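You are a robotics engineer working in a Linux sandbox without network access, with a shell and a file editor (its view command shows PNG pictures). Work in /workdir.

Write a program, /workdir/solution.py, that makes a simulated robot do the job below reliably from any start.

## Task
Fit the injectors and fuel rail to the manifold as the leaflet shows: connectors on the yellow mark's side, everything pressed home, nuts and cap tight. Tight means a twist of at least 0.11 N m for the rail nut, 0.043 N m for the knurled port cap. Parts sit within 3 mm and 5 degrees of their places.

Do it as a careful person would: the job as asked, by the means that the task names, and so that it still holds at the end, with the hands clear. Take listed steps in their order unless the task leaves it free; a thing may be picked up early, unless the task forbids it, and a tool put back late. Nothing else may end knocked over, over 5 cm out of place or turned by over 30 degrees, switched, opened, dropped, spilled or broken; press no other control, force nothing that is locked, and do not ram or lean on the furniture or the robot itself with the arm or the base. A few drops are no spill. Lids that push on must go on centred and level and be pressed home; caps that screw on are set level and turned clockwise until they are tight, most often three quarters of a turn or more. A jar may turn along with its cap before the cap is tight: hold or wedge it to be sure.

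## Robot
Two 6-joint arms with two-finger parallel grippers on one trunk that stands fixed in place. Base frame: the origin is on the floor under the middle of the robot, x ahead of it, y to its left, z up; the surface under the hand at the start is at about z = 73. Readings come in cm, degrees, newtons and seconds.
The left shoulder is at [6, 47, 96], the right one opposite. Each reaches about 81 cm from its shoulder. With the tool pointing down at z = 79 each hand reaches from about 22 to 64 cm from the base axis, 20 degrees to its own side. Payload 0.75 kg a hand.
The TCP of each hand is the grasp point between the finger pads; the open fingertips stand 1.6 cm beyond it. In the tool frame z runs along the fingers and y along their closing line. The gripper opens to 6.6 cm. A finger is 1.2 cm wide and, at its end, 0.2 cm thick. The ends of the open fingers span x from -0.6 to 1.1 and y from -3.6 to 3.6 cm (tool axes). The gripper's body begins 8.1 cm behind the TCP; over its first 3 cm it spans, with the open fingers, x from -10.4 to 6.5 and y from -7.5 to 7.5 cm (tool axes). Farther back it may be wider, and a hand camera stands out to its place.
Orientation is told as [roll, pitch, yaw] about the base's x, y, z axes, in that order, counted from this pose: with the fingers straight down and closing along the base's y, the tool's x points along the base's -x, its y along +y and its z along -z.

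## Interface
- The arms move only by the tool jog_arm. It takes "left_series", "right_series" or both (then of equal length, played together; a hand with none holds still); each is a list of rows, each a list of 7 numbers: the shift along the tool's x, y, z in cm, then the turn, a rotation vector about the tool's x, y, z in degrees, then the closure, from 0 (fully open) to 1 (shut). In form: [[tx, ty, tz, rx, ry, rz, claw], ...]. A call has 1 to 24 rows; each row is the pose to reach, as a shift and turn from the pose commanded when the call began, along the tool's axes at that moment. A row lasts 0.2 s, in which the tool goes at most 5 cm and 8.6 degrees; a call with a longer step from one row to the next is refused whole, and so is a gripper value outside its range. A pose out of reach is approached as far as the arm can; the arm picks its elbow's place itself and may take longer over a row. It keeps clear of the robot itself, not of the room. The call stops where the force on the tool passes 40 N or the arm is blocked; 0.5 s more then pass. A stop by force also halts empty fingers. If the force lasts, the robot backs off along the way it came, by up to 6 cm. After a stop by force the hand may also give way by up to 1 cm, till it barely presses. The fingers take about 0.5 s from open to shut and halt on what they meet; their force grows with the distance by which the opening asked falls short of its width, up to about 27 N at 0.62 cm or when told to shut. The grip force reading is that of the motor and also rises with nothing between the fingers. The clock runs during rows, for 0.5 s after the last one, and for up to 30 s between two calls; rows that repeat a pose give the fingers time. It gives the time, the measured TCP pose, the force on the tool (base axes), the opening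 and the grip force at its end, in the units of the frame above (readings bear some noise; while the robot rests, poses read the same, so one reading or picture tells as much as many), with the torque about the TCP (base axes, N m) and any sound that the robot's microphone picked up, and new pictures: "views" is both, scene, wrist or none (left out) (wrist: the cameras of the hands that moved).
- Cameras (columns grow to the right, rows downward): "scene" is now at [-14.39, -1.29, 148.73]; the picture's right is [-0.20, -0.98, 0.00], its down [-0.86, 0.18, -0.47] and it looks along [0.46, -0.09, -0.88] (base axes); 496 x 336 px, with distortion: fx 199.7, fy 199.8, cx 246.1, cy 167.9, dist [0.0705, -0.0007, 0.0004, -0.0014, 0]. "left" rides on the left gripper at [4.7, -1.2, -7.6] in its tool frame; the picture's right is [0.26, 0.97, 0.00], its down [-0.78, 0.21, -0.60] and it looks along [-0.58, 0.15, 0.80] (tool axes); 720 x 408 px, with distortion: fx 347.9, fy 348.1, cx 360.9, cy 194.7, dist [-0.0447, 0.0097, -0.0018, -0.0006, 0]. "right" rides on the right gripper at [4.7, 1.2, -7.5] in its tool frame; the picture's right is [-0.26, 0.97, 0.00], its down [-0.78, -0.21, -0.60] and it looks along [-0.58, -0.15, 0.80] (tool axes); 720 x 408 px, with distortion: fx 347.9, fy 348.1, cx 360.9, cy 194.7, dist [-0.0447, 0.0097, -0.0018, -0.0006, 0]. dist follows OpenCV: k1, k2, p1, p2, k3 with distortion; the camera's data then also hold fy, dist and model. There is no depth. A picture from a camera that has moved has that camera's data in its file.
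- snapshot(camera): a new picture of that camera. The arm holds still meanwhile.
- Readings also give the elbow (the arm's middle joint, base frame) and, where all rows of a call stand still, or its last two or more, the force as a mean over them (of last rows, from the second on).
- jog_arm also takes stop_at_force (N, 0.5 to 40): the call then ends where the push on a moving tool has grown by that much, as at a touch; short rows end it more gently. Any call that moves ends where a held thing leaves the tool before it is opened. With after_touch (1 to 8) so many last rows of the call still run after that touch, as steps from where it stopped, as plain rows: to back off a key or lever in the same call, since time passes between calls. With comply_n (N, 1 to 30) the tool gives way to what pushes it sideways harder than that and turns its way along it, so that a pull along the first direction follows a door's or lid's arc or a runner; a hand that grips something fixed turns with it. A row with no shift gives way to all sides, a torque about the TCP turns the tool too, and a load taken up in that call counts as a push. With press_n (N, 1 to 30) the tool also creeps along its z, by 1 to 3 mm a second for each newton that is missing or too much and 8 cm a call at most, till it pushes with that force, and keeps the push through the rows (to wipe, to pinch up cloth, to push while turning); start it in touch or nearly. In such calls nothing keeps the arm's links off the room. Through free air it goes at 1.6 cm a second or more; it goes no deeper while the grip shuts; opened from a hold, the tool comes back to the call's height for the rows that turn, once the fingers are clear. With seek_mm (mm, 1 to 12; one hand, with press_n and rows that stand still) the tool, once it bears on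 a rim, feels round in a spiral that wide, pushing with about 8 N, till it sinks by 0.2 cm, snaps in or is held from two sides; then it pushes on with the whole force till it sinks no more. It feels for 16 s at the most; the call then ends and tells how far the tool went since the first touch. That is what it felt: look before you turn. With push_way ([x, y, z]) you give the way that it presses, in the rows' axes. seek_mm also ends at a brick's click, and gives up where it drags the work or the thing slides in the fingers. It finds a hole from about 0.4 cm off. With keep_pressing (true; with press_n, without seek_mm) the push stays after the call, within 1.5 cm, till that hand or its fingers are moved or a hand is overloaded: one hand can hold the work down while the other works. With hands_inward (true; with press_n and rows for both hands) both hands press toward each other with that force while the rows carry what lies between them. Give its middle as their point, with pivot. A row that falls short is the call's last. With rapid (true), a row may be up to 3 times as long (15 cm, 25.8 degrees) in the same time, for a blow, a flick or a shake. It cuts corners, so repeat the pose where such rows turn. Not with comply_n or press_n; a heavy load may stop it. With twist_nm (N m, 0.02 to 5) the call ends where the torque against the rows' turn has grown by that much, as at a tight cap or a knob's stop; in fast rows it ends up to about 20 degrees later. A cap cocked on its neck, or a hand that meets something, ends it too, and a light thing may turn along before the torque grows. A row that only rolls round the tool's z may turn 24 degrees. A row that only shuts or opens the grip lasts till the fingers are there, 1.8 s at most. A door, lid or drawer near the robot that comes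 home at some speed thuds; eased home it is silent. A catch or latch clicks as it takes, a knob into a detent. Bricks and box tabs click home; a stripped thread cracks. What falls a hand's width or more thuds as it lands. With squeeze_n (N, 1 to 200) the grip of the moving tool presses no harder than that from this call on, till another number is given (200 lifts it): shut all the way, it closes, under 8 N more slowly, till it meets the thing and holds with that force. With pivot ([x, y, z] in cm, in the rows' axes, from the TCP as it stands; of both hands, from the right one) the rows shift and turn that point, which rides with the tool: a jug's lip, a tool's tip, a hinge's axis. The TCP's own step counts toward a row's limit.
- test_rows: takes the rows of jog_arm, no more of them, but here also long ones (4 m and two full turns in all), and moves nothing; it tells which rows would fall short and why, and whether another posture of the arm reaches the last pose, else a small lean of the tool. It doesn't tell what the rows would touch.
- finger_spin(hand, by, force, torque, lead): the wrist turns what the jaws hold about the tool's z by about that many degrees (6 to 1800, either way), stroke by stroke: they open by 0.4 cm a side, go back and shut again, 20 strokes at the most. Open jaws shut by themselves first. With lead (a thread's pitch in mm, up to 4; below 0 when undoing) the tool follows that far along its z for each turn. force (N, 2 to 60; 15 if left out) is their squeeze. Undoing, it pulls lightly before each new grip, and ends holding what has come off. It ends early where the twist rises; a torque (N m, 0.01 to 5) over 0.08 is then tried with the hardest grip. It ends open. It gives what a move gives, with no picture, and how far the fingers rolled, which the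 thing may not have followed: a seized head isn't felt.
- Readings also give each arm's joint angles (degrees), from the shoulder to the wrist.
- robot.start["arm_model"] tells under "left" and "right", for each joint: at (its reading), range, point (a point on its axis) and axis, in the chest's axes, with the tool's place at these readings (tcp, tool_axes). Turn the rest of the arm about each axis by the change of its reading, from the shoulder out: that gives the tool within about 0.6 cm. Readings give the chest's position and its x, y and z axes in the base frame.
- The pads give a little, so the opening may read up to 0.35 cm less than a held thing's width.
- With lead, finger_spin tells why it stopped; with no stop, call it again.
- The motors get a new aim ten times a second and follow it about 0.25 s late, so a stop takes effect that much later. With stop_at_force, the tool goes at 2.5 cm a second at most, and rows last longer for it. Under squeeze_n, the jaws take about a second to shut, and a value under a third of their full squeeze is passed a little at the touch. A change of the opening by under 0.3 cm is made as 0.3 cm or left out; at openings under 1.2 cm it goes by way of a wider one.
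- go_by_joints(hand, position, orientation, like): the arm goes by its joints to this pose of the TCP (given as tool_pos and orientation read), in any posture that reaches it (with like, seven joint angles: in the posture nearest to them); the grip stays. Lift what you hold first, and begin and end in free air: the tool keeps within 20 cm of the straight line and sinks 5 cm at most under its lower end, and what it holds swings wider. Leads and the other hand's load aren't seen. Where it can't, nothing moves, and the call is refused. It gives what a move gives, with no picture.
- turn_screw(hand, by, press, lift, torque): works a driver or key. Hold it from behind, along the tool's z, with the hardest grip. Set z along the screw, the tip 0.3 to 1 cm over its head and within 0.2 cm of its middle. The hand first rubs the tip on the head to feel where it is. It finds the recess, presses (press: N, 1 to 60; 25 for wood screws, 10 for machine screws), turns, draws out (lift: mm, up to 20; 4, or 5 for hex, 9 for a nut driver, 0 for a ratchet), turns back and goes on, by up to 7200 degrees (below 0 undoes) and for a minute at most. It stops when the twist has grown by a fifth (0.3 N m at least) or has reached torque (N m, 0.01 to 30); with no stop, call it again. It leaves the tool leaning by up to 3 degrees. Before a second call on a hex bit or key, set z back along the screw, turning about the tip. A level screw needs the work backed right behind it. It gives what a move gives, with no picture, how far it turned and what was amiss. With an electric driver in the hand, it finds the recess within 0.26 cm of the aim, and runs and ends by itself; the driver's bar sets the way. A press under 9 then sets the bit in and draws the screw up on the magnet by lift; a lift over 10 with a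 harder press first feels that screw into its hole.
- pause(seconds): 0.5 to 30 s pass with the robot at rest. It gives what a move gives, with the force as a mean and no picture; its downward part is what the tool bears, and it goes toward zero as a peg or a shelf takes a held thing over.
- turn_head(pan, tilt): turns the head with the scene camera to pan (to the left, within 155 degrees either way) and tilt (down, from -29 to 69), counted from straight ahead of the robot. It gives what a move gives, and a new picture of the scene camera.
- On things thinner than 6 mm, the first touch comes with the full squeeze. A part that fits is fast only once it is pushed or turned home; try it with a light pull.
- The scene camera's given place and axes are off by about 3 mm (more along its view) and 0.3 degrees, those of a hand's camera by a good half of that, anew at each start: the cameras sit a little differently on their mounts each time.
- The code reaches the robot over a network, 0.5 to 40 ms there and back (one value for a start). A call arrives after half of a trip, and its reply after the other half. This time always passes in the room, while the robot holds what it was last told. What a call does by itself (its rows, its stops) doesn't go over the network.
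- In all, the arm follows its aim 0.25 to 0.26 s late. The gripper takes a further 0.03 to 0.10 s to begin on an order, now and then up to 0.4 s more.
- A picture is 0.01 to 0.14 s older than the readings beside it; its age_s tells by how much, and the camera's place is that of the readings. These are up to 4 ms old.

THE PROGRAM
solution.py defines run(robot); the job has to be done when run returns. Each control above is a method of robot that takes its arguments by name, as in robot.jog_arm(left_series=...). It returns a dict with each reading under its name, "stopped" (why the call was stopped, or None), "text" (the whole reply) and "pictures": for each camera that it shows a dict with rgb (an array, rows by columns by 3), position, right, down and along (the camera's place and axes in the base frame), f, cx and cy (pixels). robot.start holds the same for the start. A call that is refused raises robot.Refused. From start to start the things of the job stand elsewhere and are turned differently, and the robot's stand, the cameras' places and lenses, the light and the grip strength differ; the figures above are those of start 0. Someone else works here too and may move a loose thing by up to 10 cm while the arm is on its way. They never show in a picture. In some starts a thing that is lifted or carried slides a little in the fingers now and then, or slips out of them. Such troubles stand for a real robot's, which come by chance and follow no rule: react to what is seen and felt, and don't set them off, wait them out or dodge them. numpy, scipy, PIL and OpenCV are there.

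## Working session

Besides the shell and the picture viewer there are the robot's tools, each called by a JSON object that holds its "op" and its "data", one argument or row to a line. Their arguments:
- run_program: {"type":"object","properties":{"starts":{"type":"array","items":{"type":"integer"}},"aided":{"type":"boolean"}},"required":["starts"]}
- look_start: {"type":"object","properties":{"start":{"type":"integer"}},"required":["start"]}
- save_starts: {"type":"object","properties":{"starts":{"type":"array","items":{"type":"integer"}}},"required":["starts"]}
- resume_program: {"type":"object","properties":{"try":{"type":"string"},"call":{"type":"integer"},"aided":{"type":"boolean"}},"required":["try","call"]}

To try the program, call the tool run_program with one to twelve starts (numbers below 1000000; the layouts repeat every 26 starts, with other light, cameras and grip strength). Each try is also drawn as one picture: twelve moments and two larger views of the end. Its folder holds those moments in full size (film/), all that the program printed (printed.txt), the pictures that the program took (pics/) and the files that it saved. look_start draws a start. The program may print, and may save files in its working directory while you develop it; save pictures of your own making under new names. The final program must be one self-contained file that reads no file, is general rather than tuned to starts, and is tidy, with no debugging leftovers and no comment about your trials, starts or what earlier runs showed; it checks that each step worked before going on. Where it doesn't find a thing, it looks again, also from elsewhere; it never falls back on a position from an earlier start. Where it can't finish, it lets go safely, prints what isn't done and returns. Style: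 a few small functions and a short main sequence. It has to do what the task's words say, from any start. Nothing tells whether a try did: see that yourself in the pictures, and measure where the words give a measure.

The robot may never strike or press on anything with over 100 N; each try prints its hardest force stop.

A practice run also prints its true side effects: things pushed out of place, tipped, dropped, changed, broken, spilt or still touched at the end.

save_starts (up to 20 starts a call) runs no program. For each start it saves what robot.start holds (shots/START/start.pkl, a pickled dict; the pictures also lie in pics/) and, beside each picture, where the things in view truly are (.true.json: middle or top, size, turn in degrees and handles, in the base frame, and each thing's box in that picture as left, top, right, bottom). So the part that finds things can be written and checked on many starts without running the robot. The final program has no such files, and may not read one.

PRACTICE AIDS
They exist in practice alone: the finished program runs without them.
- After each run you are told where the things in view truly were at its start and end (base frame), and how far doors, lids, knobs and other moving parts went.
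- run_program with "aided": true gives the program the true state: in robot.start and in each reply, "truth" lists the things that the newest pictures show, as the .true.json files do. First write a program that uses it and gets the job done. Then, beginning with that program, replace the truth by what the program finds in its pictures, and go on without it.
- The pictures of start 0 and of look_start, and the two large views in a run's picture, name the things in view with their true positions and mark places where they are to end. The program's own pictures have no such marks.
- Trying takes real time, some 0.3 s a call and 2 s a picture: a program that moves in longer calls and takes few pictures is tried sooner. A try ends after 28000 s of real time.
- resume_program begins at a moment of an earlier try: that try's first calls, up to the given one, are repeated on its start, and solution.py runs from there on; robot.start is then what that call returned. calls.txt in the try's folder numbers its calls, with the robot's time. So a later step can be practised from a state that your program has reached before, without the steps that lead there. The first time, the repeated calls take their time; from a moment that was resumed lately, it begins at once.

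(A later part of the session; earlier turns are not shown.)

```bash
cd /workdir; cat src/e_arm.py src/f_bench.py
```

```text
# ---------------------------------------------------------------- an arm with its hand and camera

LIMITS = np.array([(-120, 120), (-95, 68), (24, 170), (-135, 135), (10, 122), (-172, 172)])
PLAY = np.array([0.12, 0.9, 0.35, 0.15, 0.2, 0.15])      # how far each joint trails its aim
STIFFNESS = np.array([1, 4, 3.3, 0.45, 1.2, 0.2])      # N m for each degree
UPPER_ARM, FOREARM, HAND = at(5.955, 0, 30), at(0, 0, 30), at(0, 0, 19.98)
WIDE = 6.6
TOUCH = 11      # an upward force that the joints' friction does not explain


def finger_hulls(opening):
    """Convex pieces of the two fingers, as the hand's camera sees them."""
    blade = [(0.87, 0.04, 1.78), (-0.12, 0, 1.66), (-2.54, 0.67, -5), (2.07, 2.95, -4.5), (-2.54, 3.5, -5),
             (2.4, 0.6, -4.5)]
    hump = [(x, y, z) for x, z in ((3.2, -4.9), (3.5, -5.7), (3, -6.7), (0, -7), (0, -5)) for y in (0.6, 3)]
    return [np.add(piece, (0, opening / 2, 0)) * (1, side, 1) for piece in (blade, hump) for side in (1, -1)]


def finger_shape(opening):
    s = Shape(0.15)
    for a, b, c, d in (blade[:4] for blade in finger_hulls(opening)[:2]):
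        for start, end in ((a, b), (b, b + 0.7 * (c - b)), (a, a + 0.6 * (d - a))):
            s.line(start, end)
    return s


@lru_cache
def hand_balls(opening):
    """Balls that fill the hand, with a margin that grows away from the fingertips: their middles and radii."""
    balls = []
    for back in (0.1, 0.4, 0.7, 1.1, 1.6, 2.2, 3, 4, 5.2, 6.4, 7.6):
        k = min(back, 5.7)
        r = 0.08 + 0.18 * k
        for x, side in product(np.linspace(-0.06 - 0.23 * k, 0.81 + 0.13 * k, 3), (1, -1)):
            balls.append((x, side * (opening / 2 + r + 0.06 * k), TIP_Z - back, r + 0.06 * k))
    balls += [(x, y, -8.9, 2.1) for x, y in product((-1, 0.6), np.linspace(-6.5, 6.5, 8))]      # the fingers' bar
    balls += [(x, y, -11.3, 3) for x, y in product((-9.4, -7, -4, -1), (-1, 1))]       # the motor and its bracket
    balls += [(x, y, -8.2, 2) for x, y in product((3, 5.4), (-1.2, 1.2))]       # the camera
    balls += [(0, 0, z, 5) for z in (-15.5, -18, -21)]      # the wrist
    return np.array(balls)[:, :3], np.array(balls)[:, 3]


class Arm:
    def __init__(self, robot, side, things, sounds):
        self.robot, self.side, self.things, self.sounds = robot, side, things, sounds
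        self.sign = 1 if side == "left" else -1
        self.shoulder = np.array([6, 47 * self.sign, 96.0])
        self.errors = np.zeros(18)      # of the joints' zeros, the shoulder's place and the tool's
        self.sightings = []
        self.opening, self.is_shut, self.held, self.grip = WIDE, False, None, EYE
        self.read(robot.start)
        self.aim = self.read_pose
        self.camera = View(robot.start["pictures"][side])      # in the tool's frame
        self.camera.pose = inv(self.read_pose) @ self.camera.pose
        self.camera.free = self.camera.without(finger_hulls(WIDE), EYE)
        self.mount = self.camera.pose

    # ------------------------------------------------ kinematics

    def forward(self, q, errors=np.zeros(18)):
        a = np.moveaxis(q + errors[:6], -1, 0)
        return (at(self.shoulder) @ twist(errors[6:12]) @ rz(a[0]) @ ry(a[1]) @ UPPER_ARM @ ry(a[2]) @ FOREARM
                @ rz(a[3]) @ ry(a[4]) @ rz(a[5]) @ HAND @ twist(errors[12:]))

    def backward(self, T, errors=np.zeros(18)):
        """Joint angles for a pose; where it is out of reach, the elbow comes out straight."""
        T = inv(at(self.shoulder) @ twist(errors[6:12])) @ T @ inv(HAND @ twist(errors[12:]))
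        x, y, z = np.moveaxis(T[..., :3, 3], -1, 0)
        upper, crook, fore = np.hypot(5.955, 30), np.arctan2(5.955, 30), FOREARM[2, 3]
        bend = np.arccos(np.clip((x * x + y * y + z * z - upper ** 2 - fore ** 2) / (2 * upper * fore), -1, 1))
        rise = np.arctan2(np.hypot(x, y), z) - np.arctan2(fore * np.sin(bend), upper + fore * np.cos(bend))
        q = [np.degrees(a) for a in (np.arctan2(y, x), rise - crook, bend + crook)]
        M = ry(-q[1] - q[2]) @ rz(-q[0]) @ T
        q += [np.degrees(np.arctan2(M[..., 1, 2], M[..., 0, 2])), tilt_of(M),
              np.degrees(np.arctan2(M[..., 2, 1], -M[..., 2, 0]))]
        return np.stack(q, -1) - errors[:6]

    def joints(self, T):
        return self.backward(T, self.errors)

    def margin(self, T):
        """Degrees left to the nearest joint limit; negative if the pose cannot be taken."""
        q = self.joints(T)
        return np.minimum(q - LIMITS[:, 0], LIMITS[:, 1] - q).min(-1)

    @property
    def pose(self):
        return self.forward(self.q, self.errors)

    def room(self, poses, opening=None, skip=(), cap=3.0):
        """The gap that the hand, with what it holds, has at each pose."""
        points, radii = hand_balls(round(self.opening if opening is None else opening, 1))
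        if self.held and self.held not in skip:
            load = carry(inv(self.grip), self.held.shape.skin[0][:80])
            points, radii = np.r_[points, load], np.r_[radii, np.zeros(len(load))]
        things = [t for t in self.things if t is not self.held and t not in skip]
        return clearance(things, carry(poses, points), radii, cap)

    # ------------------------------------------------ moves

    def read(self, reply):
        self.reply = reply
        roll, pitch, yaw = reply[self.side + "_orientation"]
        self.read_pose = at(reply[self.side + "_tool_pos"]) @ rz(yaw) @ ry(pitch) @ rx(roll) @ DOWN
        self.q = self.backward(self.read_pose)
        self.width, self.force = reply[self.side + "_grip_width"], np.array(reply[self.side + "_contact_force"])
        self.sounds += [line for line in reply["text"].splitlines() if line.startswith("heard")]

    def send(self, aims, **options):
        """One call that takes the commanded pose through these aims."""
        claw = 1.0 if self.is_shut else 1 - self.opening / WIDE
        steps = inv(self.aim) @ aims
        rows = np.c_[steps[:, :3, 3], rotation_of(steps), np.full(len(aims), claw)]
        self.read(self.robot.jog_arm(**{self.side + "_series": rows.tolist()}, **options))
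        self.aim = self.read_pose if self.reply["stopped"] else aims[-1]
        if self.held:
            self.held.pose = self.pose @ inv(self.grip)
            if self.width < 0.55 * self.opening:
                lost, self.held = self.held, None
                raise Trouble(f"the {lost.kind.name} slipped from the fingers")

    def nudge(self, *shifts, **options):
        """Shift the commanded pose, row by row, without turning it."""
        self.send(at(np.array(shifts)) @ self.aim, **options)

    def follow(self, path, pace=3.5, **options):
        """Take the joints along a dense path, with each aim a little ahead to make up for friction."""
        aims, changes = [self.backward(self.aim)], np.diff(np.r_[[self.q], path], axis=0)
        lead = aims[0] - self.q
        for q, change in zip(path, changes):
            lead = np.clip(lead + 12 * PLAY * change, -PLAY, PLAY)
            aims.append(q + lead)
        poses = self.forward(np.array(aims))
        steps = inv(poses[:-1]) @ poses[1:]
        effort = np.cumsum(np.maximum(np.linalg.norm(steps[:, :3, 3], axis=1) / pace,
                                      np.linalg.norm(rotation_of(steps), axis=1) / min(7.5, 4 * pace)))
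        marks = np.linspace(0, effort[-1], int(effort[-1]) + 2)[1:]
        aims = np.array([np.interp(marks, np.r_[0, effort], joint) for joint in np.transpose(aims)]).T
        for part in np.array_split(self.forward(aims), (len(aims) + 23) // 24):
            self.send(part, **options)
            if self.reply["stopped"] and "twist_nm" in options:
                return
            if self.reply["stopped"]:
                raise Trouble(f"the {self.side} arm was stopped: {self.reply['stopped']}")
        self.aim = self.forward(aims[-1] + 0.5 * (np.abs(lead) == PLAY) * (self.q - path[-1]))

    def slide(self, T, pace=1.5, **options):
        """Move the tool in a straight line."""
        start, share = self.pose, np.linspace(0, 1, 21)[1:, None]
        way = np.r_[rotation_of(T @ inv(start)), T[:3, 3] - start[:3, 3]]
        path = twist(share * way, start[:3, 3]) @ start
        if self.margin(path).min() < min(self.margin(start), 0) - 6:
            raise Trouble(f"the {self.side} arm cannot reach that far")
        self.follow(self.joints(path), pace, **options)

    def settle(self, T, within=0.07):
        """Come down to the pose again and again, each joint from one side, till the readings agree with it.

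        Where the hand bears on something, it stays just above that.
        """
        if apart(self.pose[:3, 3], T[:3, 3]) > 0.9 or np.abs(self.joints(T) - self.q).max() > 3:
            self.slide(T)
        trail = []  # dbg
        for gain in (0.9, 0.5, 0.4, 0.3, 0.3):
            goal = self.joints(T)
            side = np.where(self.joints(lifted(-1, T)) > goal - 0.03, 1, -1)
            back = side * (2 * PLAY + (0.3, 0.7, 0.4, 0.3, 0.3, 0.2))
            self.send(self.forward(goal + side * PLAY - np.outer((1, 1, 0.4, 0), back)))
            miss = (self.pose - T)[:3, 3]
            trail.append(-self.force[2] if self.force[2] > TOUCH else np.linalg.norm(miss * (1, 1, 0.5)))  # dbg
            if self.force[2] > TOUCH or self.reply["stopped"]:
                T = lifted(miss[2] + 0.1, T)
                continue
            self.aim = at(gain * miss) @ self.aim
            if np.linalg.norm(miss * (1, 1, 0.5)) < within:
                break
        note("settle" if trail[-1] < 2 * within and min(trail) > 0 else "UNSETTLED", np.array(trail))

    def springiness(self, point):
        """How far each joint gives for each newton that pushes up at this point."""
        moved = carry(self.forward(self.q + 0.01 * np.eye(6), self.errors) @ inv(self.pose), point) - point
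        return np.degrees(moved[:, 2]) / STIFFNESS

    def push(self, point, force, give):
        """Push straight down at a point of the hand or its load, which may sink by give, or till something snaps.

        Gives the lowest height that the tool has reached.
        """
        start, aim, idle = self.pose, self.backward(self.aim), np.clip(self.force[2], 2, 6)
        spring, wanted, sounds, lowest = self.springiness(point), 0, len(self.sounds), start[2, 3]
        trail = []  # dbg
        for _ in range(12):
            wanted += min(4, force + idle - self.force[2])
            sunk = np.clip(start[2, 3] - self.pose[2, 3] + 0.15, 0, give)
            level = aim + self.joints(lifted(-sunk, start)) - self.joints(start)
            self.send(self.forward(np.tile(level - wanted * spring, (3, 1))))
            trail.append((round(self.force[2] - idle), start[2, 3] - self.pose[2, 3]))  # dbg
            lowest = min(lowest, self.pose[2, 3])
            is_hard = self.force[2] - idle > force - 1 or np.linalg.norm(self.force) > 35
            if is_hard or self.reply["stopped"] or len(self.sounds) > sounds or lowest < start[2, 3] - give - 0.5:
                break
        note("push", idle, *np.array(trail).T, (self.pose - start)[:2, 3], self.force)
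        if not self.reply["stopped"]:
            self.send(self.forward(level - np.outer((0.6, 0.2, 0), wanted * spring)))
        return lowest

    def pull(self):
        """Pull the held thing straight up, harder and harder, till it comes away."""
        height, aim, spring = self.pose[2, 3], self.backward(self.aim), self.springiness(self.held.middle)
        for force in range(8, 36, 3):
            self.send(self.forward(np.tile(aim + force * spring, (3, 1))))
            note("pull", force, self.pose[2, 3] - height, self.force, self.width)
            if self.pose[2, 3] > height + 0.9:
                return
        raise Trouble(f"the {self.held.kind.name} does not come away")

    def travel(self, T, opening=None):
        """Rise clear of things, then go to a pose by the joints, lifting the arm over whatever is in the way."""
        opening = opening or self.opening
        rises = lifted(np.arange(0, 13, 1.5), self.pose)
        rises = rises[:max(1, np.argmin(np.r_[self.margin(rises) > -3, False]))]
        k = self.room(rises, max(self.opening, opening), cap=1.5).round(2).argmax()
        if k:
            self.slide(rises[k])
        goal, lift = self.joints(T), np.array([0, -7, 0, 0, 0, 0])
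        need = min(2.5, *self.room(np.array([self.pose, T]), opening)) - 0.2
        routes = []
        for up, down in sorted(product(range(6), repeat=2), key=sum):
            stops = [self.q, self.q + up * lift, goal + down * lift, goal]
            path = np.concatenate([np.linspace(a, b, int(np.abs(b - a).max() / 1.5) + 2)[1:]
                                   for a, b in zip(stops, stops[1:])])
            routes.append((self.room(self.forward(path, self.errors), opening).min(), path))
            if routes[-1][0] > need:
                break
        room, path = max(routes, key=lambda route: route[0])
        note("travel room", room, need) if room < 1 else 0
        if room < min(need, 0.3):
            raise Trouble(f"the {self.side} arm has no free way")
        self.opening = opening
        self.follow(path, 2.5 if self.held else 3.5)
        if apart(self.pose[:3, 3], T[:3, 3]) > 3:
            raise Trouble(f"the {self.side} arm fell short of its goal")

    def swing(self, centre, angle, rise=0.0, **options):
        """Turn the tool about the upright line through a point."""
        share = np.linspace(0, 1, 25)[1:, None]
        self.follow(self.joints(twist(share * (0, 0, angle, 0, 0, rise), centre) @ self.pose), 2, **options)

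    def fingers(self, opening, squeeze=200):
        """Open to this width, or with 0 shut with this force."""
        self.opening, self.is_shut = opening or self.opening, not opening
        self.send(np.array([self.aim] * 4), squeeze_n=squeeze)
        self.opening = opening or self.width

    def effort(self, poses, opening, skip=()):
        """How awkward it is to work at each tool pose; infinite if it cannot be done."""
        cost = np.full(poses.shape[:-2], np.inf)
        good = poses[..., 2, 2] < -0.5
        T = poses[good]
        margin = np.min([self.margin(T), self.margin(lifted(3, T)), self.margin(T @ at(0, 0, -5))], 0)
        room = np.where(margin > 0, 0.4, -1)
        for back in (0, 4):
            left = room > -0.5
            if left.any():
                room[left] = np.minimum(room[left], self.room(T[left] @ at(0, 0, -back), opening, skip, 0.4))
        cramped = np.select([room < -0.5, room < -0.15], [np.inf, 6]) + 8 * (0.4 - room) ** 2
        cost[good] = np.maximum(1 - margin / 20, 0) ** 2 + cramped
        return cost

    def stroke_effort(self, poses, opening, skip, count):
        """The worst effort on the way from each pose through the next count poses, which go round in a circle."""
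        cost = self.effort(poses, opening, skip)
        if count:
            q = self.joints(poses)
            cost += (np.abs(np.roll(q, -1, -3) - q).max(-1) / 45) ** 4
        return np.max([np.roll(cost, -k, -2) for k in range(count + 1)], 0)

    def park(self):
        self.travel(at(27, 55 * self.sign, 103) @ DOWN, WIDE)

    # ------------------------------------------------ looking

    def snap(self):
        """A picture by the hand's camera, once the arm has come to rest."""
        self.read(self.robot.pause(seconds=0.5))
        view = View(self.robot.snapshot(camera=self.side)["pictures"][self.side])
        view.pose = self.pose @ self.mount
        view.free = view.without(finger_hulls(self.width), self.pose)
        view.q = self.q
        return view

    def views_from(self, T):
        """A picture from this pose, or none if the hand does not get there."""
        try:
            self.travel(T, WIDE)
        except Trouble as trouble:
            note("no view", trouble)
            return []
        return [self.snap()]

    def viewpoints(self, point, distance, least_room=2.5):
        """Tool poses from which the camera has the point in clear sight, just past the fingertips."""
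        lean, aside, roll = grid((-20, 0, 18, 35, 50), (-20, 0, 20), range(-180, 180, 45))
        toward = point - self.shoulder
        poses = rz(np.degrees(np.arctan2(toward[1], toward[0]))) @ ry(-lean) @ rx(aside) @ DOWN @ rz(roll)
        eye = self.mount[:3, 3]
        poses = at(point) @ poses @ at(-eye - distance * unit((PAD_X, 0, 3.0) - eye))
        eyes = carry(poses, eye)
        poses = poses[(self.margin(poses) > 8) & (unit(eyes - point)[:, 2] > 0.55)]
        if len(poses):
            poses = poses[self.room(poses, WIDE, cap=least_room + 1) > least_room]
        return poses

    def fit_mount(self, views):
        """Find how the camera truly sits on the hand, from where it shows the open fingers."""
        for view in views:
            view.pose, view.free = self.mount, np.ones_like(view.free)
        fingers, _ = fit_edges(views, finger_shape(WIDE), EYE, (0.17, 0.17), self.mount[:3, 3],
                               reaches=(24, 16, 10, 6, 4, 3))
        self.mount = inv(fingers) @ self.mount

    def sight(self, view, manifold):
        """Learn the arm's errors from where a picture shows the manifold."""
        T, tool, known = manifold.pose, self.forward(view.q, self.errors)[:3, 3], len(self.sightings)
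        view.pose = self.forward(view.q, self.errors) @ self.mount
        if known < 4:
            turns = np.r_[[(0, 0, 0)], grid(*[np.linspace(-8, 8, 21)] * 3).T] / (1 if known < 2 else 2)
            poses = at(tool) @ turn(turns) @ at(-tool) @ T
            T = poses[edge_scores(view, manifold.shape, poses).argmax()]
        T, match = fit_edges([view], manifold.shape, T, (2, 0.7), tool, reaches=(12, 8, 5, 3, 3))
        points = view.outline(manifold.shape, T)[0]
        if match < 0.5 or len(points) < 200:
            return
        points = points[RANDOM.permutation(len(points))[:20]]
        self.sightings.append((view.q, carry(manifold.pose @ inv(T), points), unit(carry(inv(view.pose), points))))
        q, points, rays = map(np.array, zip(*self.sightings))
        doubt = np.repeat((1, 4, 0.5, 1.5, 0.1, 0.15), 3)

        def misfit(errors):
            seen = unit(carry(inv(self.forward(q, errors) @ self.mount), points))
            return np.r_[(seen - rays).ravel() / 0.005, errors / doubt]

        self.errors = least_squares(misfit, self.errors, loss="soft_l1").x


# ---------------------------------------------------------------- getting to know the bench

class Bench:
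    """The robot, its arms and all that it knows to be on the table."""

    def __init__(self, robot):
        self.robot, self.things, self.sounds = robot, [base_plate()], []
        self.arms = [Arm(robot, side, self.things, self.sounds) for side in ("left", "right")]
        self.table = None       # the bounds of the table top
        self.busy = None        # the arm that is over the table
        self.work = None        # the part that is being fitted

    def all(self, kind):
        return [thing for thing in self.things if thing.kind is kind]

    def others(self, thing):
        return [other for other in self.things if other is not thing]

    @property
    def manifold(self):
        return self.all(MANIFOLD)[0]

    @property
    def has_snapped(self):
        """Whether the part that is being fitted was heard to snap home, and not to pop out since."""
        heard = " ".join(self.sounds)
        return heard.rfind("snap") > heard.rfind("pop")

    def inset(self, points):
        """How far each point lies inside the table's edge."""
        return np.minimum(points[..., :2] - self.table[0], self.table[1] - points[..., :2]).min(-1)

    def use(self, arm):
        """Only one arm is over the table at a time."""
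        if self.busy not in (None, arm):
            self.busy.park()
        self.busy = arm
        return arm

    def overview(self):
        """Find the big things with the head's camera."""
        for arm in self.arms:
            arm.park()
        for pan, tilt in ((0, 50), (-12, 44), (12, 56)):
            views = [View(self.robot.turn_head(pan=pan, tilt=tilt)["pictures"]["scene"])]
            T, match = find_manifold(views)
            if match > 0.56:
                self.things.append(Thing(MANIFOLD, T, True))
                L, score = find_leaflet(views, self.manifold)
                note("overview", T[:3, 3], match, L[:3, 3], yaw_of(L), score)
                self.things.append(Thing(LEAFLET, L, True))
                self.table = find_table(views[0])
                return
        raise Trouble("the manifold was not found")

    def calibrate(self, arm):
        """Look at the manifold in many postures, to learn where the hand truly is."""
        self.use(arm)
        targets = carry(self.manifold.pose, grid((2,), (0, 6 * arm.sign), (4,)).T)
        postures = arm.joints(np.concatenate([arm.viewpoints(target, 30, 6) for target in targets]))
        q = postures * (1, 1, 1, 1.5, 1.5, 0.7)
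        novelty, views = 1000 - apart(q, np.median(q, 0)), []
        for _ in range(18):
            k = novelty.argmax()
            novelty = np.minimum(novelty, apart(q, q[k]))
            for view in arm.views_from(arm.forward(postures[k], arm.errors)):
                if not views:
                    arm.fit_mount([arm.snap()])
                arm.sight(view, self.manifold)
                views.append(view)
            if len(arm.sightings) == 9:
                break
        else:
            raise Trouble(f"the {arm.side} camera does not make out the manifold")
        note(arm.side, len(views), arm.errors[:12])
        for view in views:
            view.pose = arm.forward(view.q, arm.errors) @ arm.mount
        return views

    def scan(self, arm):
        """Pictures that show this arm's half of the table twice over."""
        self.use(arm)
        cells = grid(np.arange(23, 78, 3), np.arange(0, 62, 3) * arm.sign, (TABLE + 1,)).T
        cells = cells[(apart(cells[:, :2], arm.shoulder[:2]) < 78) & (self.inset(cells) > -4)]
        cells = RANDOM.permutation(cells[clearance(self.things, cells[:, None], np.zeros(1)) > 0.5])
        poses = np.concatenate([arm.viewpoints(cell, 34) for cell in cells[::9]])
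        eyes = carry(poses, arm.mount[None, :3, 3])
        sights = arm.camera.sees(carry(inv(poses), cells)) & (apart(cells, eyes) < 50) & (unit(eyes - cells) @ UP > 0.5)
        views, counts = [], np.zeros(len(cells))
        for _ in range(12):
            gains = sights @ np.select([counts == 0, counts == 1], [1, 0.4])
            k = gains.argmax()
            if gains[k] < 5:
                break
            for view in arm.views_from(poses[k]):
                views.append(view)
                counts += sights[k] & ~hidden(cells, view.eye, self.things)
            sights[apart(poses[:, :3, 3], poses[k, :3, 3]) < 6] = False
        return views

    def survey(self):
        self.overview()
        views = [view for arm in self.arms for view in self.calibrate(arm) + self.scan(arm)]
        for kind in LOOSE:
            find(kind, views, self.things)

    def look(self, point, distance, thing=None, count=2):
        """Close pictures of a point, and of the thing there, from different sides and by the nearest arm."""
        for arm in sorted(self.arms, key=lambda a: apart(a.shoulder, point) - 12 * (a is self.busy)):
            poses = arm.viewpoints(point, distance)
            eyes = carry(poses, arm.mount[:3, 3])
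            clear = np.array([not hidden(point[None], eye, self.others(thing), 0.4)[0] for eye in eyes], bool)
            if clear.sum() > 3 or len(poses) > 20:
                break
        else:
            return self.look(point, distance + 5, thing, count) if distance < 40 else []
        self.use(arm)
        rays, views = unit(eyes - point), []
        cost = 100 * (1 - rays[:, 2]) + 200 * ~clear
        if thing:
            cost -= 300 * arm.camera.sees(carry(inv(poses) @ thing.pose, thing.shape.skin[0][:60])).mean(1)
        for _ in range(count):
            k = (cost + 0.3 * np.abs(arm.joints(poses) - arm.q).max(1)).argmin()
            views += arm.views_from(poses[k])
            cost += 300 * np.maximum(0.6 - apart(rays, rays[k]), 0)
        return views

    def inspect(self, thing):
        """Look closely at a loose thing to learn its pose; tells whether it is there."""
        kind, fits = thing.kind, []
        views = self.look(thing.middle, 14 + 0.5 * kind.size, thing)
        while len(fits) < 3 and all(score < 0.3 for _, score in fits):
            fits.append(locate(kind, views, carry(thing.pose, kind.patch.mean(0)), self.others(thing)))
        T, score = max(fits, key=score_of)
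        if score > 0.19:
            thing.pose = T
        note("inspect", kind.name, np.array([f[1] for f in fits]), T[:3, 3], tilt_of(T), tell(thing))
        return score > 0.19

    def seek(self, kind, near):
        """A loose thing of this kind; one that is not where it was is sought nearby, then all over the table."""
        views, mistakes = [], []
        for _ in range(5):
            if all(thing.fitted for thing in self.all(kind)):
                views = views or [view for arm in self.arms for view in self.scan(arm)]
                find(kind, views, self.things, mistakes[1:])
            loose = [thing for thing in self.all(kind) if not thing.fitted]
            if not loose:
                break
            thing = min(loose, key=lambda t: (t.setbacks, t is not self.work, apart(t.middle, near)))
            if self.inspect(thing):
                return thing
            self.things.remove(thing)
            find(kind, self.look(np.r_[thing.middle[:2], TABLE + 1], 30, count=3), self.things, mistakes)
            mistakes.append(thing)
        raise Trouble(f"no loose {kind.name} was found")
```

```bash
cd /workdir; cat src/g_plan.py src/h_handle.py
```

```text
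# ---------------------------------------------------------------- choosing arm and grip

SPINS = rz(np.arange(0, -360, -15))
ROLL = [5]  # dbg


@dataclass
class Move:
    arm: Arm
    width: float
    source: np.ndarray      # the thing's pose now; a round thing may count as turned about its axis
    grip: np.ndarray
    target: np.ndarray
    is_last: bool = True


def cheapest(costs, complaint):
    if np.isinf(costs.min()):
        raise Trouble(complaint)
    return np.unravel_index(costs.argmin(), costs.shape)


def efforts(arms, thing, poses, grips, count=0):
    """The effort for each pose of the thing, each arm and each grip."""
    costs = np.empty(poses.shape[:-2] + (len(arms), len(grips)))
    for (a, arm), width in product(enumerate(arms), set(grips.width)):
        alike = grips.width == width
        costs[..., a, alike] = arm.stroke_effort(poses[..., None, :, :] @ grips.pose[alike], width + SLACK, [thing], count)
    return costs + grips.risk


def odd_grips(arms, thing, poses):
    """The easiest of many grips that pinch a thing askew, for where square ones lack room or reach."""
    def easiest(grips, count):
        return grips[np.argsort(efforts(arms, thing, poses, grips).min((0, 1)))[:count]]

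    holds = []
    for _ in range(20):
        grips = thing.kind.grips[RANDOM.integers(len(thing.kind.grips), size=6000 // len(poses))]
        change = twist(RANDOM.uniform(-1, 1, (len(grips), 6)) * (32, 8, 32, 0.1, 0, 0.1), (PAD_X, 0, 1.1))
        grips.pose, grips.risk, grips.is_spare = grips.pose @ change, 8.5 * (1 - change[:, 1, 1]), True
        holds.append(easiest(grips, 50))
    return easiest(thing.kind.keeping_clear(holds), 30)


def stopovers(bench, thing, rests):
    """Free places where the thing could be put down on the table."""
    kind, n = thing.kind, 1500
    places = RANDOM.uniform((25, -45, 0), (60, 45, 0), (n, 3)) * RANDOM.choice([(1, 1, 1), (1, 0.3, 1)], n)
    poses = at(places) @ kind.strewn(n, rests)
    points = carry(poses, kind.shape.skin[0][:60])
    free = clearance(bench.others(thing), points * (1, 1, 0) + (TABLE + 1.5) * UP, np.zeros(60), floor=-99) > 2.4
    may_roll = kind.is_round & (tilt_of(poses) > 10)
    return poses[free & (bench.inset(points).min(1) > 2.5 + 6 * may_roll)][:60 if kind.is_round else 150]


def is_cramped(arms, thing, obstacle):
    """Whether this further obstacle would leave no good way to take the thing."""
    grips, poses = thing.kind.grips, thing.pose @ SPINS
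    tools = (poses[:, None] @ grips.pose)[efforts(arms, thing, poses, grips).min(1) < 4]
    points, radii = hand_balls(grips.width[0] + SLACK)
    return not len(tools) or clearance([obstacle], carry(tools, points), radii, floor=-99).max() < 1


def plan(bench, thing, seat, stroke=0, by_table=False):
    """The next move that brings the thing to its seat, by way of the table if need be.

    From the seat, the hand is to have room for a clockwise stroke of so many degrees.
    """
    def least(poses, count=0, extra=0.0):
        """For each row of poses, each arm and each grip: the least effort, and the pose that has it."""
        costs = efforts(arms, thing, poses, grips, count) + np.reshape(extra, (-1, 1, 1))
        costs += RANDOM.uniform(0, 0.3 * thing.setbacks, costs.shape)
        return costs.min(1), costs.argmin(1)

    arms, kind, grips = bench.arms, thing.kind, thing.kind.grips
    spins = SPINS if kind.is_round else EYE[None]
    ways = spins if kind is RAIL else SPINS
    to_turn = np.sqrt(np.abs(yaw_of(ways))) / 10 * (kind is INJECTOR)
    here, there = (thing.pose @ spins)[None], (seat @ ways)[None]
    if least(here)[0].min() > 2 and kind is not RAIL:
        grips = np.concatenate([grips, odd_grips(arms, thing, here[0])]).view(np.recarray)
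    (take, take_as), (put, put_as) = least(here), least(there, stroke // 15, to_turn)
    sight = grips.pose[:, 2, :3] @ unit(arms[0].mount[:3, 3] - (PAD_X, 0, 1.2))
    slant = 1 + grips.pose[:, 2, 2] + 5 * np.abs(sight - (0.9 if kind is INJECTOR else 1))
    put = np.where(grips.is_spare, np.inf, put + slant * (2 if stroke else 1))
    if by_table or (take + put).min() > put.min() + 3:
        stops = stopovers(bench, thing, kind.rests[:2])[:, None] @ spins[::2]
        (costs, costs_as), onward = least(stops), put[0]
        for _ in range(3):
            values = 3 + (costs + onward).min((1, 2), initial=30 if by_table else np.inf)[:, None, None]
            onward = np.minimum(put[0], (costs + values).min(0, initial=np.inf))
        put, put_as, there = np.r_[put, costs + values], np.r_[put_as, costs_as], [*there, *stops]
        put[0] = np.inf if by_table else put[0]
    k, a, g = cheapest(take + put, f"there is no way to get hold of the {kind.name}")
    note("plan", kind.name, arms[a].side, "direct" if k == 0 else "relay", "cost", take[0, a, g], put[k, a, g], "pitch", 180 - tilt_of(grips.pose[g]), "top", bool(grips.pose[g][2, 0] > 0), "hold", f"w{grips.width[g]:.2f}s{grips.risk[g]:.1f}")
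    source, target = here[0, take_as[0, a, g]], there[k][put_as[k, a, g]]
    return Move(arms[a], grips.width[g], source, grips.pose[g], target, k == 0)


def rolling(T):
    """The poses through which a fallen rail rolls on the table, nearly a quarter turn toward upright."""
    poses = T[..., None, :, :] @ ry(np.arange(17) * ROLL[0])
    heights = poses[..., 2:3, 3] - carry(poses, RAIL.shape.corners)[..., 2].min(-1, keepdims=True)
    shifts = heights * UP + np.radians(ROLL[0]) * np.cumsum(heights, -2) * np.cross(poses[..., :3, 1], UP)
    return at(shifts - shifts[..., :1, :]) @ poses


def plan_roll(bench, rail):
    """The move that rolls a fallen rail by a bracket, or else one that takes it to where there is room for that."""
    arms, grips = bench.arms, RAIL.keeping_clear(BRACKETS)
    stops = np.r_[[rail.pose], stopovers(bench, rail, ry((-90, 180)))]
    paths = rolling(stops)[:, ::4]
    points = carry(paths, rail.shape.skin[0][:60]).reshape(len(stops), -1, 3)
    free = np.minimum(clearance(bench.others(rail), points, np.zeros(1), floor=-99), bench.inset(points).min(1)) > 0.6
    onward = np.where(free, efforts(arms, rail, paths[:, -1], RAIL.grips).min((1, 2)) / 4, np.inf)
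    total = efforts(arms, rail, paths, grips).max(1) + onward[:, None, None]
    is_ready = total[0].min() < 3
    if not is_ready:
        grips = RAIL.grips
        costs = efforts(arms, rail, stops, grips)
        total = costs[0] + costs + 3 * total.min((1, 2), keepdims=True)
    k, a, g = cheapest(total[:1] if is_ready else total, "there is no room to set the rail upright")
    note("plan roll", arms[a].side, is_ready, total[k, a, g], tilt_of(rail.pose), tilt_of(stops[k]))
    return Move(arms[a], grips.width[g], rail.pose, grips.pose[g], stops[k], is_ready)


def plan_aside(bench, arm):
    """A pose on the table in which the held thing can be put down, at rest if the grip allows it."""
    hanging = turn(rotation_of(DOWN @ inv(arm.grip)))
    for rests in (arm.held.kind.rests[:1], arm.held.kind.rests[:2], [hanging]):
        spins = SPINS if arm.held.kind.is_round else EYE
        stops = (stopovers(bench, arm.held, rests)[:, None] @ spins).reshape(-1, 4, 4)
        costs = arm.effort(stops @ arm.grip, arm.opening + SLACK, [arm.held])
        if np.any(costs < 5):
            return stops[(costs + 0.02 * apart(stops[:, :3, 3], arm.held.middle)).argmin()]
    raise Trouble(f"there is no room to put down the {arm.held.kind.name}")


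def plan_stroke(bench, thing, angle):
    """A grip from which an upright thing can be turned by this angle or a good part of it, and that part."""
    grips = thing.kind.holds[0]
    grips = grips[(grips.pose[:, 2, 2] < -0.65) & (np.abs(grips.pose[:, 1, 1]) > 0.99)]
    poses = at(thing.pose[:3, 3]) @ SPINS[::-1 if angle > 0 else 1]
    extra = 0.5 * (1 + grips.pose[:, 2, 2]) + [[0.1 * (arm is not bench.busy)] for arm in bench.arms]
    for count in range(min(8, int(abs(angle) / 15) + 1), 0, -1):
        costs = efforts(bench.arms, thing, poses, grips, count) + extra
        if costs.min() < 0.5 + 3 / count:
            k, a, g = np.unravel_index(costs.argmin(), costs.shape)
            note("plan stroke", bench.arms[a].side, costs.min(), 180 - tilt_of(grips.pose[g]), count)
            move = Move(bench.arms[a], grips.width[g], thing.pose, inv(thing.pose) @ poses[k] @ grips.pose[g], thing.pose)
            return move, np.clip(angle, -15 * count, 15 * count)
    raise Trouble(f"no hand has room to turn the {thing.kind.name}")


# ---------------------------------------------------------------- taking, carrying and setting down

def close_on(arm, thing, T, width, within=0.1):
    """Come down to a tool pose and shut the fingers on a thing that is about this wide."""
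    if apart(arm.pose[:2, 3], T[:2, 3]) > 2.5 * within:
        arm.settle(lifted(0.6, T), 0.3)
    arm.settle(T, within)
    arm.fingers(0, thing.kind.squeeze)
    if not -0.7 < arm.width - width < 0.65:
        note("width", arm.width, width)
        raise Trouble(f"the fingers missed the {thing.kind.name}")


def pick_up(bench, thing, move, lift=3):
    """Take a loose thing, aiming by close pictures, and lift it."""
    arm = bench.use(move.arm)
    thing.pose, views = move.source, []
    arm.travel(thing.pose @ move.grip @ at(0, 0, -5), move.width + SLACK)
    for near in (at(0, 0, -1.5), EYE):
        views.append(arm.snap())
        T, match = fit_edges(views, thing.shape, thing.pose, (1, 0.15), blockers=bench.others(thing))
        score = colour_scores(views, thing.shape, T[None], exact=True)[0]
        note("hover", match, score, T[:3, 3] - thing.pose[:3, 3], rotation_of(T @ inv(thing.pose)))
        if match < 0.4 or score < 0.2:
            raise Trouble(f"the {thing.kind.name} is no longer where it was")
        thing.pose = T
        arm.slide(lifted(0.6, thing.pose @ move.grip @ near))
    close_on(arm, thing, thing.pose @ move.grip, move.width)
    off = inv(move.grip) @ inv(thing.pose) @ arm.pose
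    note("shut", arm.width, arm.reply[arm.side + "_grip_force"], off[:3, 3], rotation_of(off))
    arm.held, arm.grip = thing, move.grip @ at(off[:3, 3] * (1, 0, 1)) @ ry(rotation_of(off)[1])
    arm.slide(lifted(lift, arm.pose))
    sense_grip(arm, arm.snap())


def sense_grip(arm, view):
    """Correct how the thing sits in the fingers, where it may have slid."""
    thing, shape = arm.held, arm.held.shape
    if abs(arm.grip[2, 1]) > 0.2:       # pinched askew, only to be put down again
        return
    frame = at(carry(arm.grip, (PAD_X, 0, 1.3))) @ rz(yaw_of(arm.grip @ rz(90)) - 90)
    view.pose = inv(frame) @ arm.grip @ arm.mount
    rock = 4 if thing.kind in (INJECTOR, REGULATOR) else 1
    slip = np.array((rock, 10, 1 if thing.kind.is_round else 6, 0.35, 0.06, 0.35))
    slid = twist(RANDOM.normal(size=(5, 300, 6)) * np.linspace(0, 1.6, 300)[:, None] * slip) @ inv(frame)
    starts = [inv(frame), search([view], shape, slid[0], slip / 2, -99)[0]]
    starts += [poses[edge_scores(view, shape, poses).argmax()] for poses in slid]

    def refined(T):
        T, match = fit_edges([view], shape, T, (rock, 3, 2, 0.12, 0.05, 0.12), np.zeros(3), reaches=(7, 4, 3))
        change = np.r_[rotation_of(T @ frame), (T @ frame)[:3, 3]]
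        return T, match + 0.4 * colour_scores([view], shape, T[None], True)[0] - 0.06 * np.linalg.norm(change / slip)

    T, score = max(map(refined, starts), key=score_of)
    note("in hand" if np.abs(rotation_of(T @ frame)).max() < 6 and apart((T @ frame)[:3, 3], 0) < 0.3 else "SLID", score, (T @ frame)[:3, 3], rotation_of(T @ frame))
    arm.grip = inv(frame @ T) @ arm.grip
    thing.pose, view.pose = arm.pose @ inv(arm.grip), arm.pose @ arm.mount
    note("   in hand", round(tilt_of(thing.pose)), tell(thing))


def sense_shift(bench, view, kind, place):
    """How far what bears this kind of thing is seen from where the arm's readings put it, about this place."""
    base = bench.all(RAIL if kind in (REGULATOR, CAP) else MANIFOLD)[0]
    T, match = fit_edges([view], base.shape, base.pose, (0.3, 0.15), place, bench.others(base))
    shift = T @ inv(base.pose)
    note("manifold", match, carry(shift, place) - place, rotation_of(shift))
    return shift if match > 0.35 else EYE


def let_go(arm):
    if arm.is_shut:
        arm.held = None
        arm.fingers(arm.opening + SLACK + 0.1)
        arm.slide(lifted(3, arm.pose))


def lay(arm, target):
    """Put the held thing down on the table, and let it come to rest between the fingers."""
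    arm.travel(lifted(3, target @ arm.grip))
    sense_grip(arm, arm.snap())
    arm.settle(lifted(0.6, target @ arm.grip), 0.2)
    arm.nudge(-0.4 * UP, -0.7 * UP)
    arm.held.pose, arm.held = target, None
    for wider in (0.6, 0, 1.8):
        arm.fingers(min(arm.opening + wider, WIDE))
    arm.slide(lifted(3, arm.pose))


def free_hand(bench):
    arm = bench.busy
    if arm.held and not arm.held.fitted:
        lay(arm, plan_aside(bench, arm))
    let_go(arm)


def right_rail(bench, rail):
    """Bring a fallen rail a step nearer to standing upright."""
    move = plan_roll(bench, rail)
    pick_up(bench, rail, move, 0 if move.is_last else 3)
    if move.is_last:
        move.arm.follow(move.arm.joints(rolling(rail.pose) @ move.arm.grip), 1)
        let_go(move.arm)
    else:
        lay(move.arm, move.target)


def fetch(bench, step, seat, stroke=0):
    """Bring a loose part over the seat; gives the pose in which the hand can set it there."""
    for _ in range(7):
        thing = bench.work = bench.seek(step.kind, seat[:3, 3])
        if step.kind is RAIL and tilt_of(thing.pose) > 60:
            right_rail(bench, thing)
            continue
        move = plan(bench, thing, seat, stroke)
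        pick_up(bench, thing, move)
        if move.is_last:
            move.arm.travel(lifted(step.entry + 3, move.target @ move.arm.grip))
            return move.target
        lay(move.arm, move.target)
    raise Trouble(f"the {step.kind.name} could not be got into a useful grip")


def hover(bench, step, seat, heights, aside=(0, 0, 0)):
    """Bring the held part down through these heights over where it meets its seat; gives the seat as it is seen."""
    arm, thing = bench.busy, bench.busy.held
    for height in heights:
        view = arm.snap()
        sense_grip(arm, view)
        T = (seat @ arm.grip)[None]
        if arm.margin(T) < -3 or arm.room(T, skip=[thing]) < -0.55:
            raise Trouble(f"the {thing.kind.name} has slid too far in the fingers")
        target = sense_shift(bench, view, thing.kind, seat[:3, 3] + step.entry * UP) @ seat
        arm.settle(lifted(step.entry + height, at(aside) @ target @ arm.grip), 0.2 if height > 0.6 else 0.07)
    return target


def lower(bench, step, seat):
    """Lower the held part into its seat."""
    arm, thing, drift = bench.busy, bench.busy.held, np.zeros(3)
    for attempt in range(5):
        target = hover(bench, step, seat, (1.0, 0.3)[attempt > 0:], -drift)
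        for drop in (min(step.entry - step.depth + 0.35, 1.25), 0.5):
            arm.nudge(*np.outer(np.linspace(0, drop, 7)[1:], -UP))
            sense_grip(arm, arm.snap())
            left = thing.middle - carry(target, thing.shape.middle)
            note("lowered", left, arm.force)
            if not step.caught < left[2] < step.entry - 0.2:
                break
        if left[2] < step.caught and np.hypot(*left[:2]) < min(0.5 * step.entry, 0.5):
            thing.fitted = True
            if left[2] > step.depth + 0.25:
                arm.slide(lifted(step.depth - left[2], arm.pose), 0.5)
            return
        drift = np.clip(drift + 0.4 * left * (1, 1, 0), -0.15, 0.15)
        arm.slide(lifted(step.entry + 0.6 - left[2], arm.pose))
    raise Trouble(f"the {step.kind.name} does not go into its seat")


def insert(bench, step, seat):
    lower(bench, step, fetch(bench, step, seat))


def start_thread(bench, step, seat):
    """Fetch a part, set it on its thread and turn it till it holds against a light pull."""
    seat = fetch(bench, step, seat, stroke=60)
    arm, thing = bench.busy, bench.busy.held
    for attempt in range(5):
        target = hover(bench, step, seat, (1.2, 0.5)[attempt > 0:])
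        arm.nudge(*np.outer(np.linspace(0.2, 1.6, 8), -UP))
        arm.swing(target[:3, 3], -60, -0.2)
        height = arm.pose[2, 3]
        note("set down", (thing.pose - target)[:3, 3], arm.force)
        arm.slide(lifted(0.7, arm.pose), 0.3)
        note("pulled", arm.pose[2, 3] - height, arm.force)
        if arm.pose[2, 3] < height + 0.3:
            thing.fitted = True
            arm.slide(lifted(height - arm.pose[2, 3], arm.pose))
            let_go(arm)
            thing.pose = lifted(step.depth, seat)
            return
        arm.slide(lifted(1, arm.pose))
        arm.swing(target[:3, 3], 60)
    raise Trouble(f"the {step.kind.name} does not catch its thread")


# ---------------------------------------------------------------- pressing and turning what is on its seat

PRESSING = np.array([ry(-lean) @ DOWN @ rz(roll) @ at(-PAD_X - 0.45 * np.cos(np.radians(roll)), 0, -TIP_Z)
                     for lean in (8, 16, 24, 32, 40) for roll in (0, 180)])
FIRM = 27       # newtons, for a push fit


def check_seat(bench, step, thing, seat):
    """Look whether a part is on its seat, and how it stands there."""
    kind, others = step.kind, bench.others(thing)
    let_go(bench.busy)
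    views = bench.look(carry(seat, kind.shape.bounds[1] * UP), 15 + 0.3 * kind.size, thing)
    for view in views:
        view.pose = inv(sense_shift(bench, view, kind, seat[:3, 3])) @ view.pose
    lean = 12 if kind is SEAL else 1.5
    height, yaw, tilt = RANDOM.uniform(0, (step.depth, 360 * (kind is not RAIL), 2 * lean), (200, 3)).T
    poses = lifted(height + step.entry, seat) @ rz(yaw) @ rx(tilt) @ at(0, 0, -step.entry)
    shares = share_of(kind.colour, views, [view.free for view in views], carry(poses, kind.patch[:100]))
    T, match = max((fit_edges(views, kind.shape, T, (lean, lean, 4, 0.05, 0.05, 0.1), carry(T, step.entry * UP), others)
                    for T in [seat, *poses[np.argsort(-shares)[:7]]]), key=score_of)
    thing.fitted = shares.max() > 0.3 and match > (0.42 if kind is RAIL else 0.53)
    thing.pose = T if thing.fitted else thing.pose
    note("check seat", kind.name, thing.fitted, len(views), shares.max(), match, (T - seat)[:3, 3], round(tilt_of(T)), yaw_of(inv(seat) @ T), tell(thing))
    if not thing.fitted:
        raise Trouble(f"the {kind.name} is not on its seat")


def reach_over(bench, thing, move):
    """Bring the open hand over a thing on its seat; gives the thing's pose as it is seen."""
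    arm = bench.use(move.arm)
    arm.travel(lifted(3, thing.pose @ move.grip), move.width + SLACK)
    return sense_shift(bench, arm.snap(), thing.kind, thing.middle) @ thing.pose


def press_top(bench, thing, point, opening, force):
    """Press on a point on top of a thing with the corners of the fingertips, and feel that it is down."""
    poses = at(point) @ SPINS[:, None] @ PRESSING
    costs = np.array([arm.effort(poses, opening, [thing]) + 0.3 * (arm is not bench.busy)
                      + 0.003 * np.abs(arm.joints(poses) - arm.q).max(-1) for arm in bench.arms])
    a, k, g = cheapest(costs, f"no hand has room to press on the {thing.kind.name}")
    arm, T = bench.use(bench.arms[a]), poses[k, g]
    arm.travel(lifted(2.5, T), opening + 2)
    T = sense_shift(bench, arm.snap(), thing.kind, point) @ T
    note("before press", tell(thing))
    arm.fingers(opening)
    arm.settle(lifted(0.8, T))
    arm.nudge(-0.2 * UP, -0.4 * UP)
    height = arm.push(carry(arm.pose @ inv(T), point), force, 0.6) - T[2, 3]
    note("pressed", height, "tilt", 180 - tilt_of(T))
    arm.slide(lifted(2.5, T))
    if not -0.6 < height < 0.3:
        raise Trouble(f"the {thing.kind.name} is not down on its seat")


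def press_seal(bench, step, seal, seat):
    """Push the seal in while the fingers keep it level, then press it home."""
    if bench.busy.held:
        bench.busy.fingers(0, 12)
        bench.busy.push(seal.middle, 14, 0.4)
    let_go(bench.busy)
    seal.pose = seat
    press_top(bench, seal, carry(seat, (0, 0, 1.1)), 1.1, FIRM - 5)


def press_rail(bench, step, rail, seat):
    if bench.busy.held:
        bench.busy.push(carry(bench.busy.pose, (PAD_X, 0, 1)), 10, 0.6)
    let_go(bench.busy)
    rail.pose = seat
    for y in sorted((-11, 11), key=lambda y: -y * bench.busy.sign):
        press_top(bench, rail, carry(seat, (0, y, RAIL_TOP)), 0.6, FIRM)


def regrip(bench, thing, pose, angle=0):
    """Take a new hold of a thing that stands loose on its seat; tells how much of the angle that hold can turn."""
    let_go(bench.busy)
    thing.pose = lifted(0.1, pose)
    move, part = plan_stroke(bench, thing, angle)
    seen = reach_over(bench, thing, move)
    close_on(move.arm, thing, seen @ move.grip, move.width)
    move.arm.held, move.arm.grip, thing.pose = thing, inv(seen) @ move.arm.pose, seen
    return part


def snap_in(bench, step, thing, seat):
    """Push a part down till it is heard to snap home."""
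    if not bench.busy.held:
        regrip(bench, thing, seat)
    for extra in (0, 2, 4):
        bench.busy.push(thing.pose[:3, 3], FIRM + extra, 0.7)
        if bench.has_snapped:
            return
    raise Trouble(f"the {thing.kind.name} does not snap home")


def turn_injector(bench, step, injector, seat, angle):
    """Turn an injector on its seat by the angle or a part of it; one that has snapped home is drawn out first."""
    part, turned = regrip(bench, injector, seat @ rz(-angle), angle), 0
    arm, start = bench.busy, bench.busy.pose
    if bench.has_snapped:
        arm.pull()
        injector.fitted = False
        bench.sounds.clear()
        lower(bench, step, seat @ rz(part - angle))
        return part
    for _ in range(3):
        if abs(part - turned) > (0.7 if part == angle else 5):
            arm.swing(injector.pose[:3, 3], part - turned)
            turned = yaw_of(arm.pose @ inv(start))
    return turned


def press_injector(bench, step, injector, seat):
    """Turn the injector till its connector is seen to face the yellow mark's side, then push it home."""
    angle = yaw_of(inv(injector.pose) @ seat)
    for attempt in range(10):
        if abs(angle) < 8 or bench.has_snapped:
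            check_seat(bench, step, injector, seat)
            angle = yaw_of(inv(injector.pose) @ seat)
        if abs(angle) < 1.6 + 0.2 * attempt:
            press_top(bench, injector, carry(injector.pose, (0, 0, 7)), 0.1, FIRM)
            if not bench.has_snapped:
                snap_in(bench, step, injector, seat)
            return
        angle -= turn_injector(bench, step, injector, seat, angle)
        note("to turn", angle)
    raise Trouble("the injector does not turn to the yellow mark's side")


def screw_down(bench, step, thing, seat, pitch, torque):
    """Turn a part clockwise, stroke by stroke, till it has withstood this torque three times running."""
    move, angle = plan_stroke(bench, thing, -120)
    arm, way, resisted = move.arm, (thing.pose - seat)[2, 3], 0
    home = lifted(-way, reach_over(bench, thing, move))
    while resisted < (3 if way < 0.1 else 8):
        if way < -5 * pitch:
            raise Trouble(f"the {thing.kind.name} does not get tight")
        T = lifted(max(way, 0), home @ move.grip)
        close_on(arm, thing, T, move.width, 0.2)
        start = arm.pose
        log = [feel(arm, start, home)]  # dbg
        arm.swing(home[:3, 3], angle, twist_nm=0.03 + torque / 3)
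        log += [feel(arm, start, home)]  # dbg
        resisted = resisted + 1 if arm.reply["stopped"] else 0
        if resisted and yaw_of(arm.pose @ inv(start)) > angle + 15:
            arm.swing(home[:3, 3], -20, twist_nm=torque)
            log += [feel(arm, start, home)]  # dbg
        way += pitch * yaw_of(arm.pose @ inv(start)) / 360
        arm.fingers(move.width + SLACK)
        note("stroke", way, *log)
        arm.swing(home[:3, 3], -yaw_of(arm.pose @ inv(T)), 0.6)
    if way > 0.2:
        raise Trouble(f"the {thing.kind.name} binds before it is down")
```

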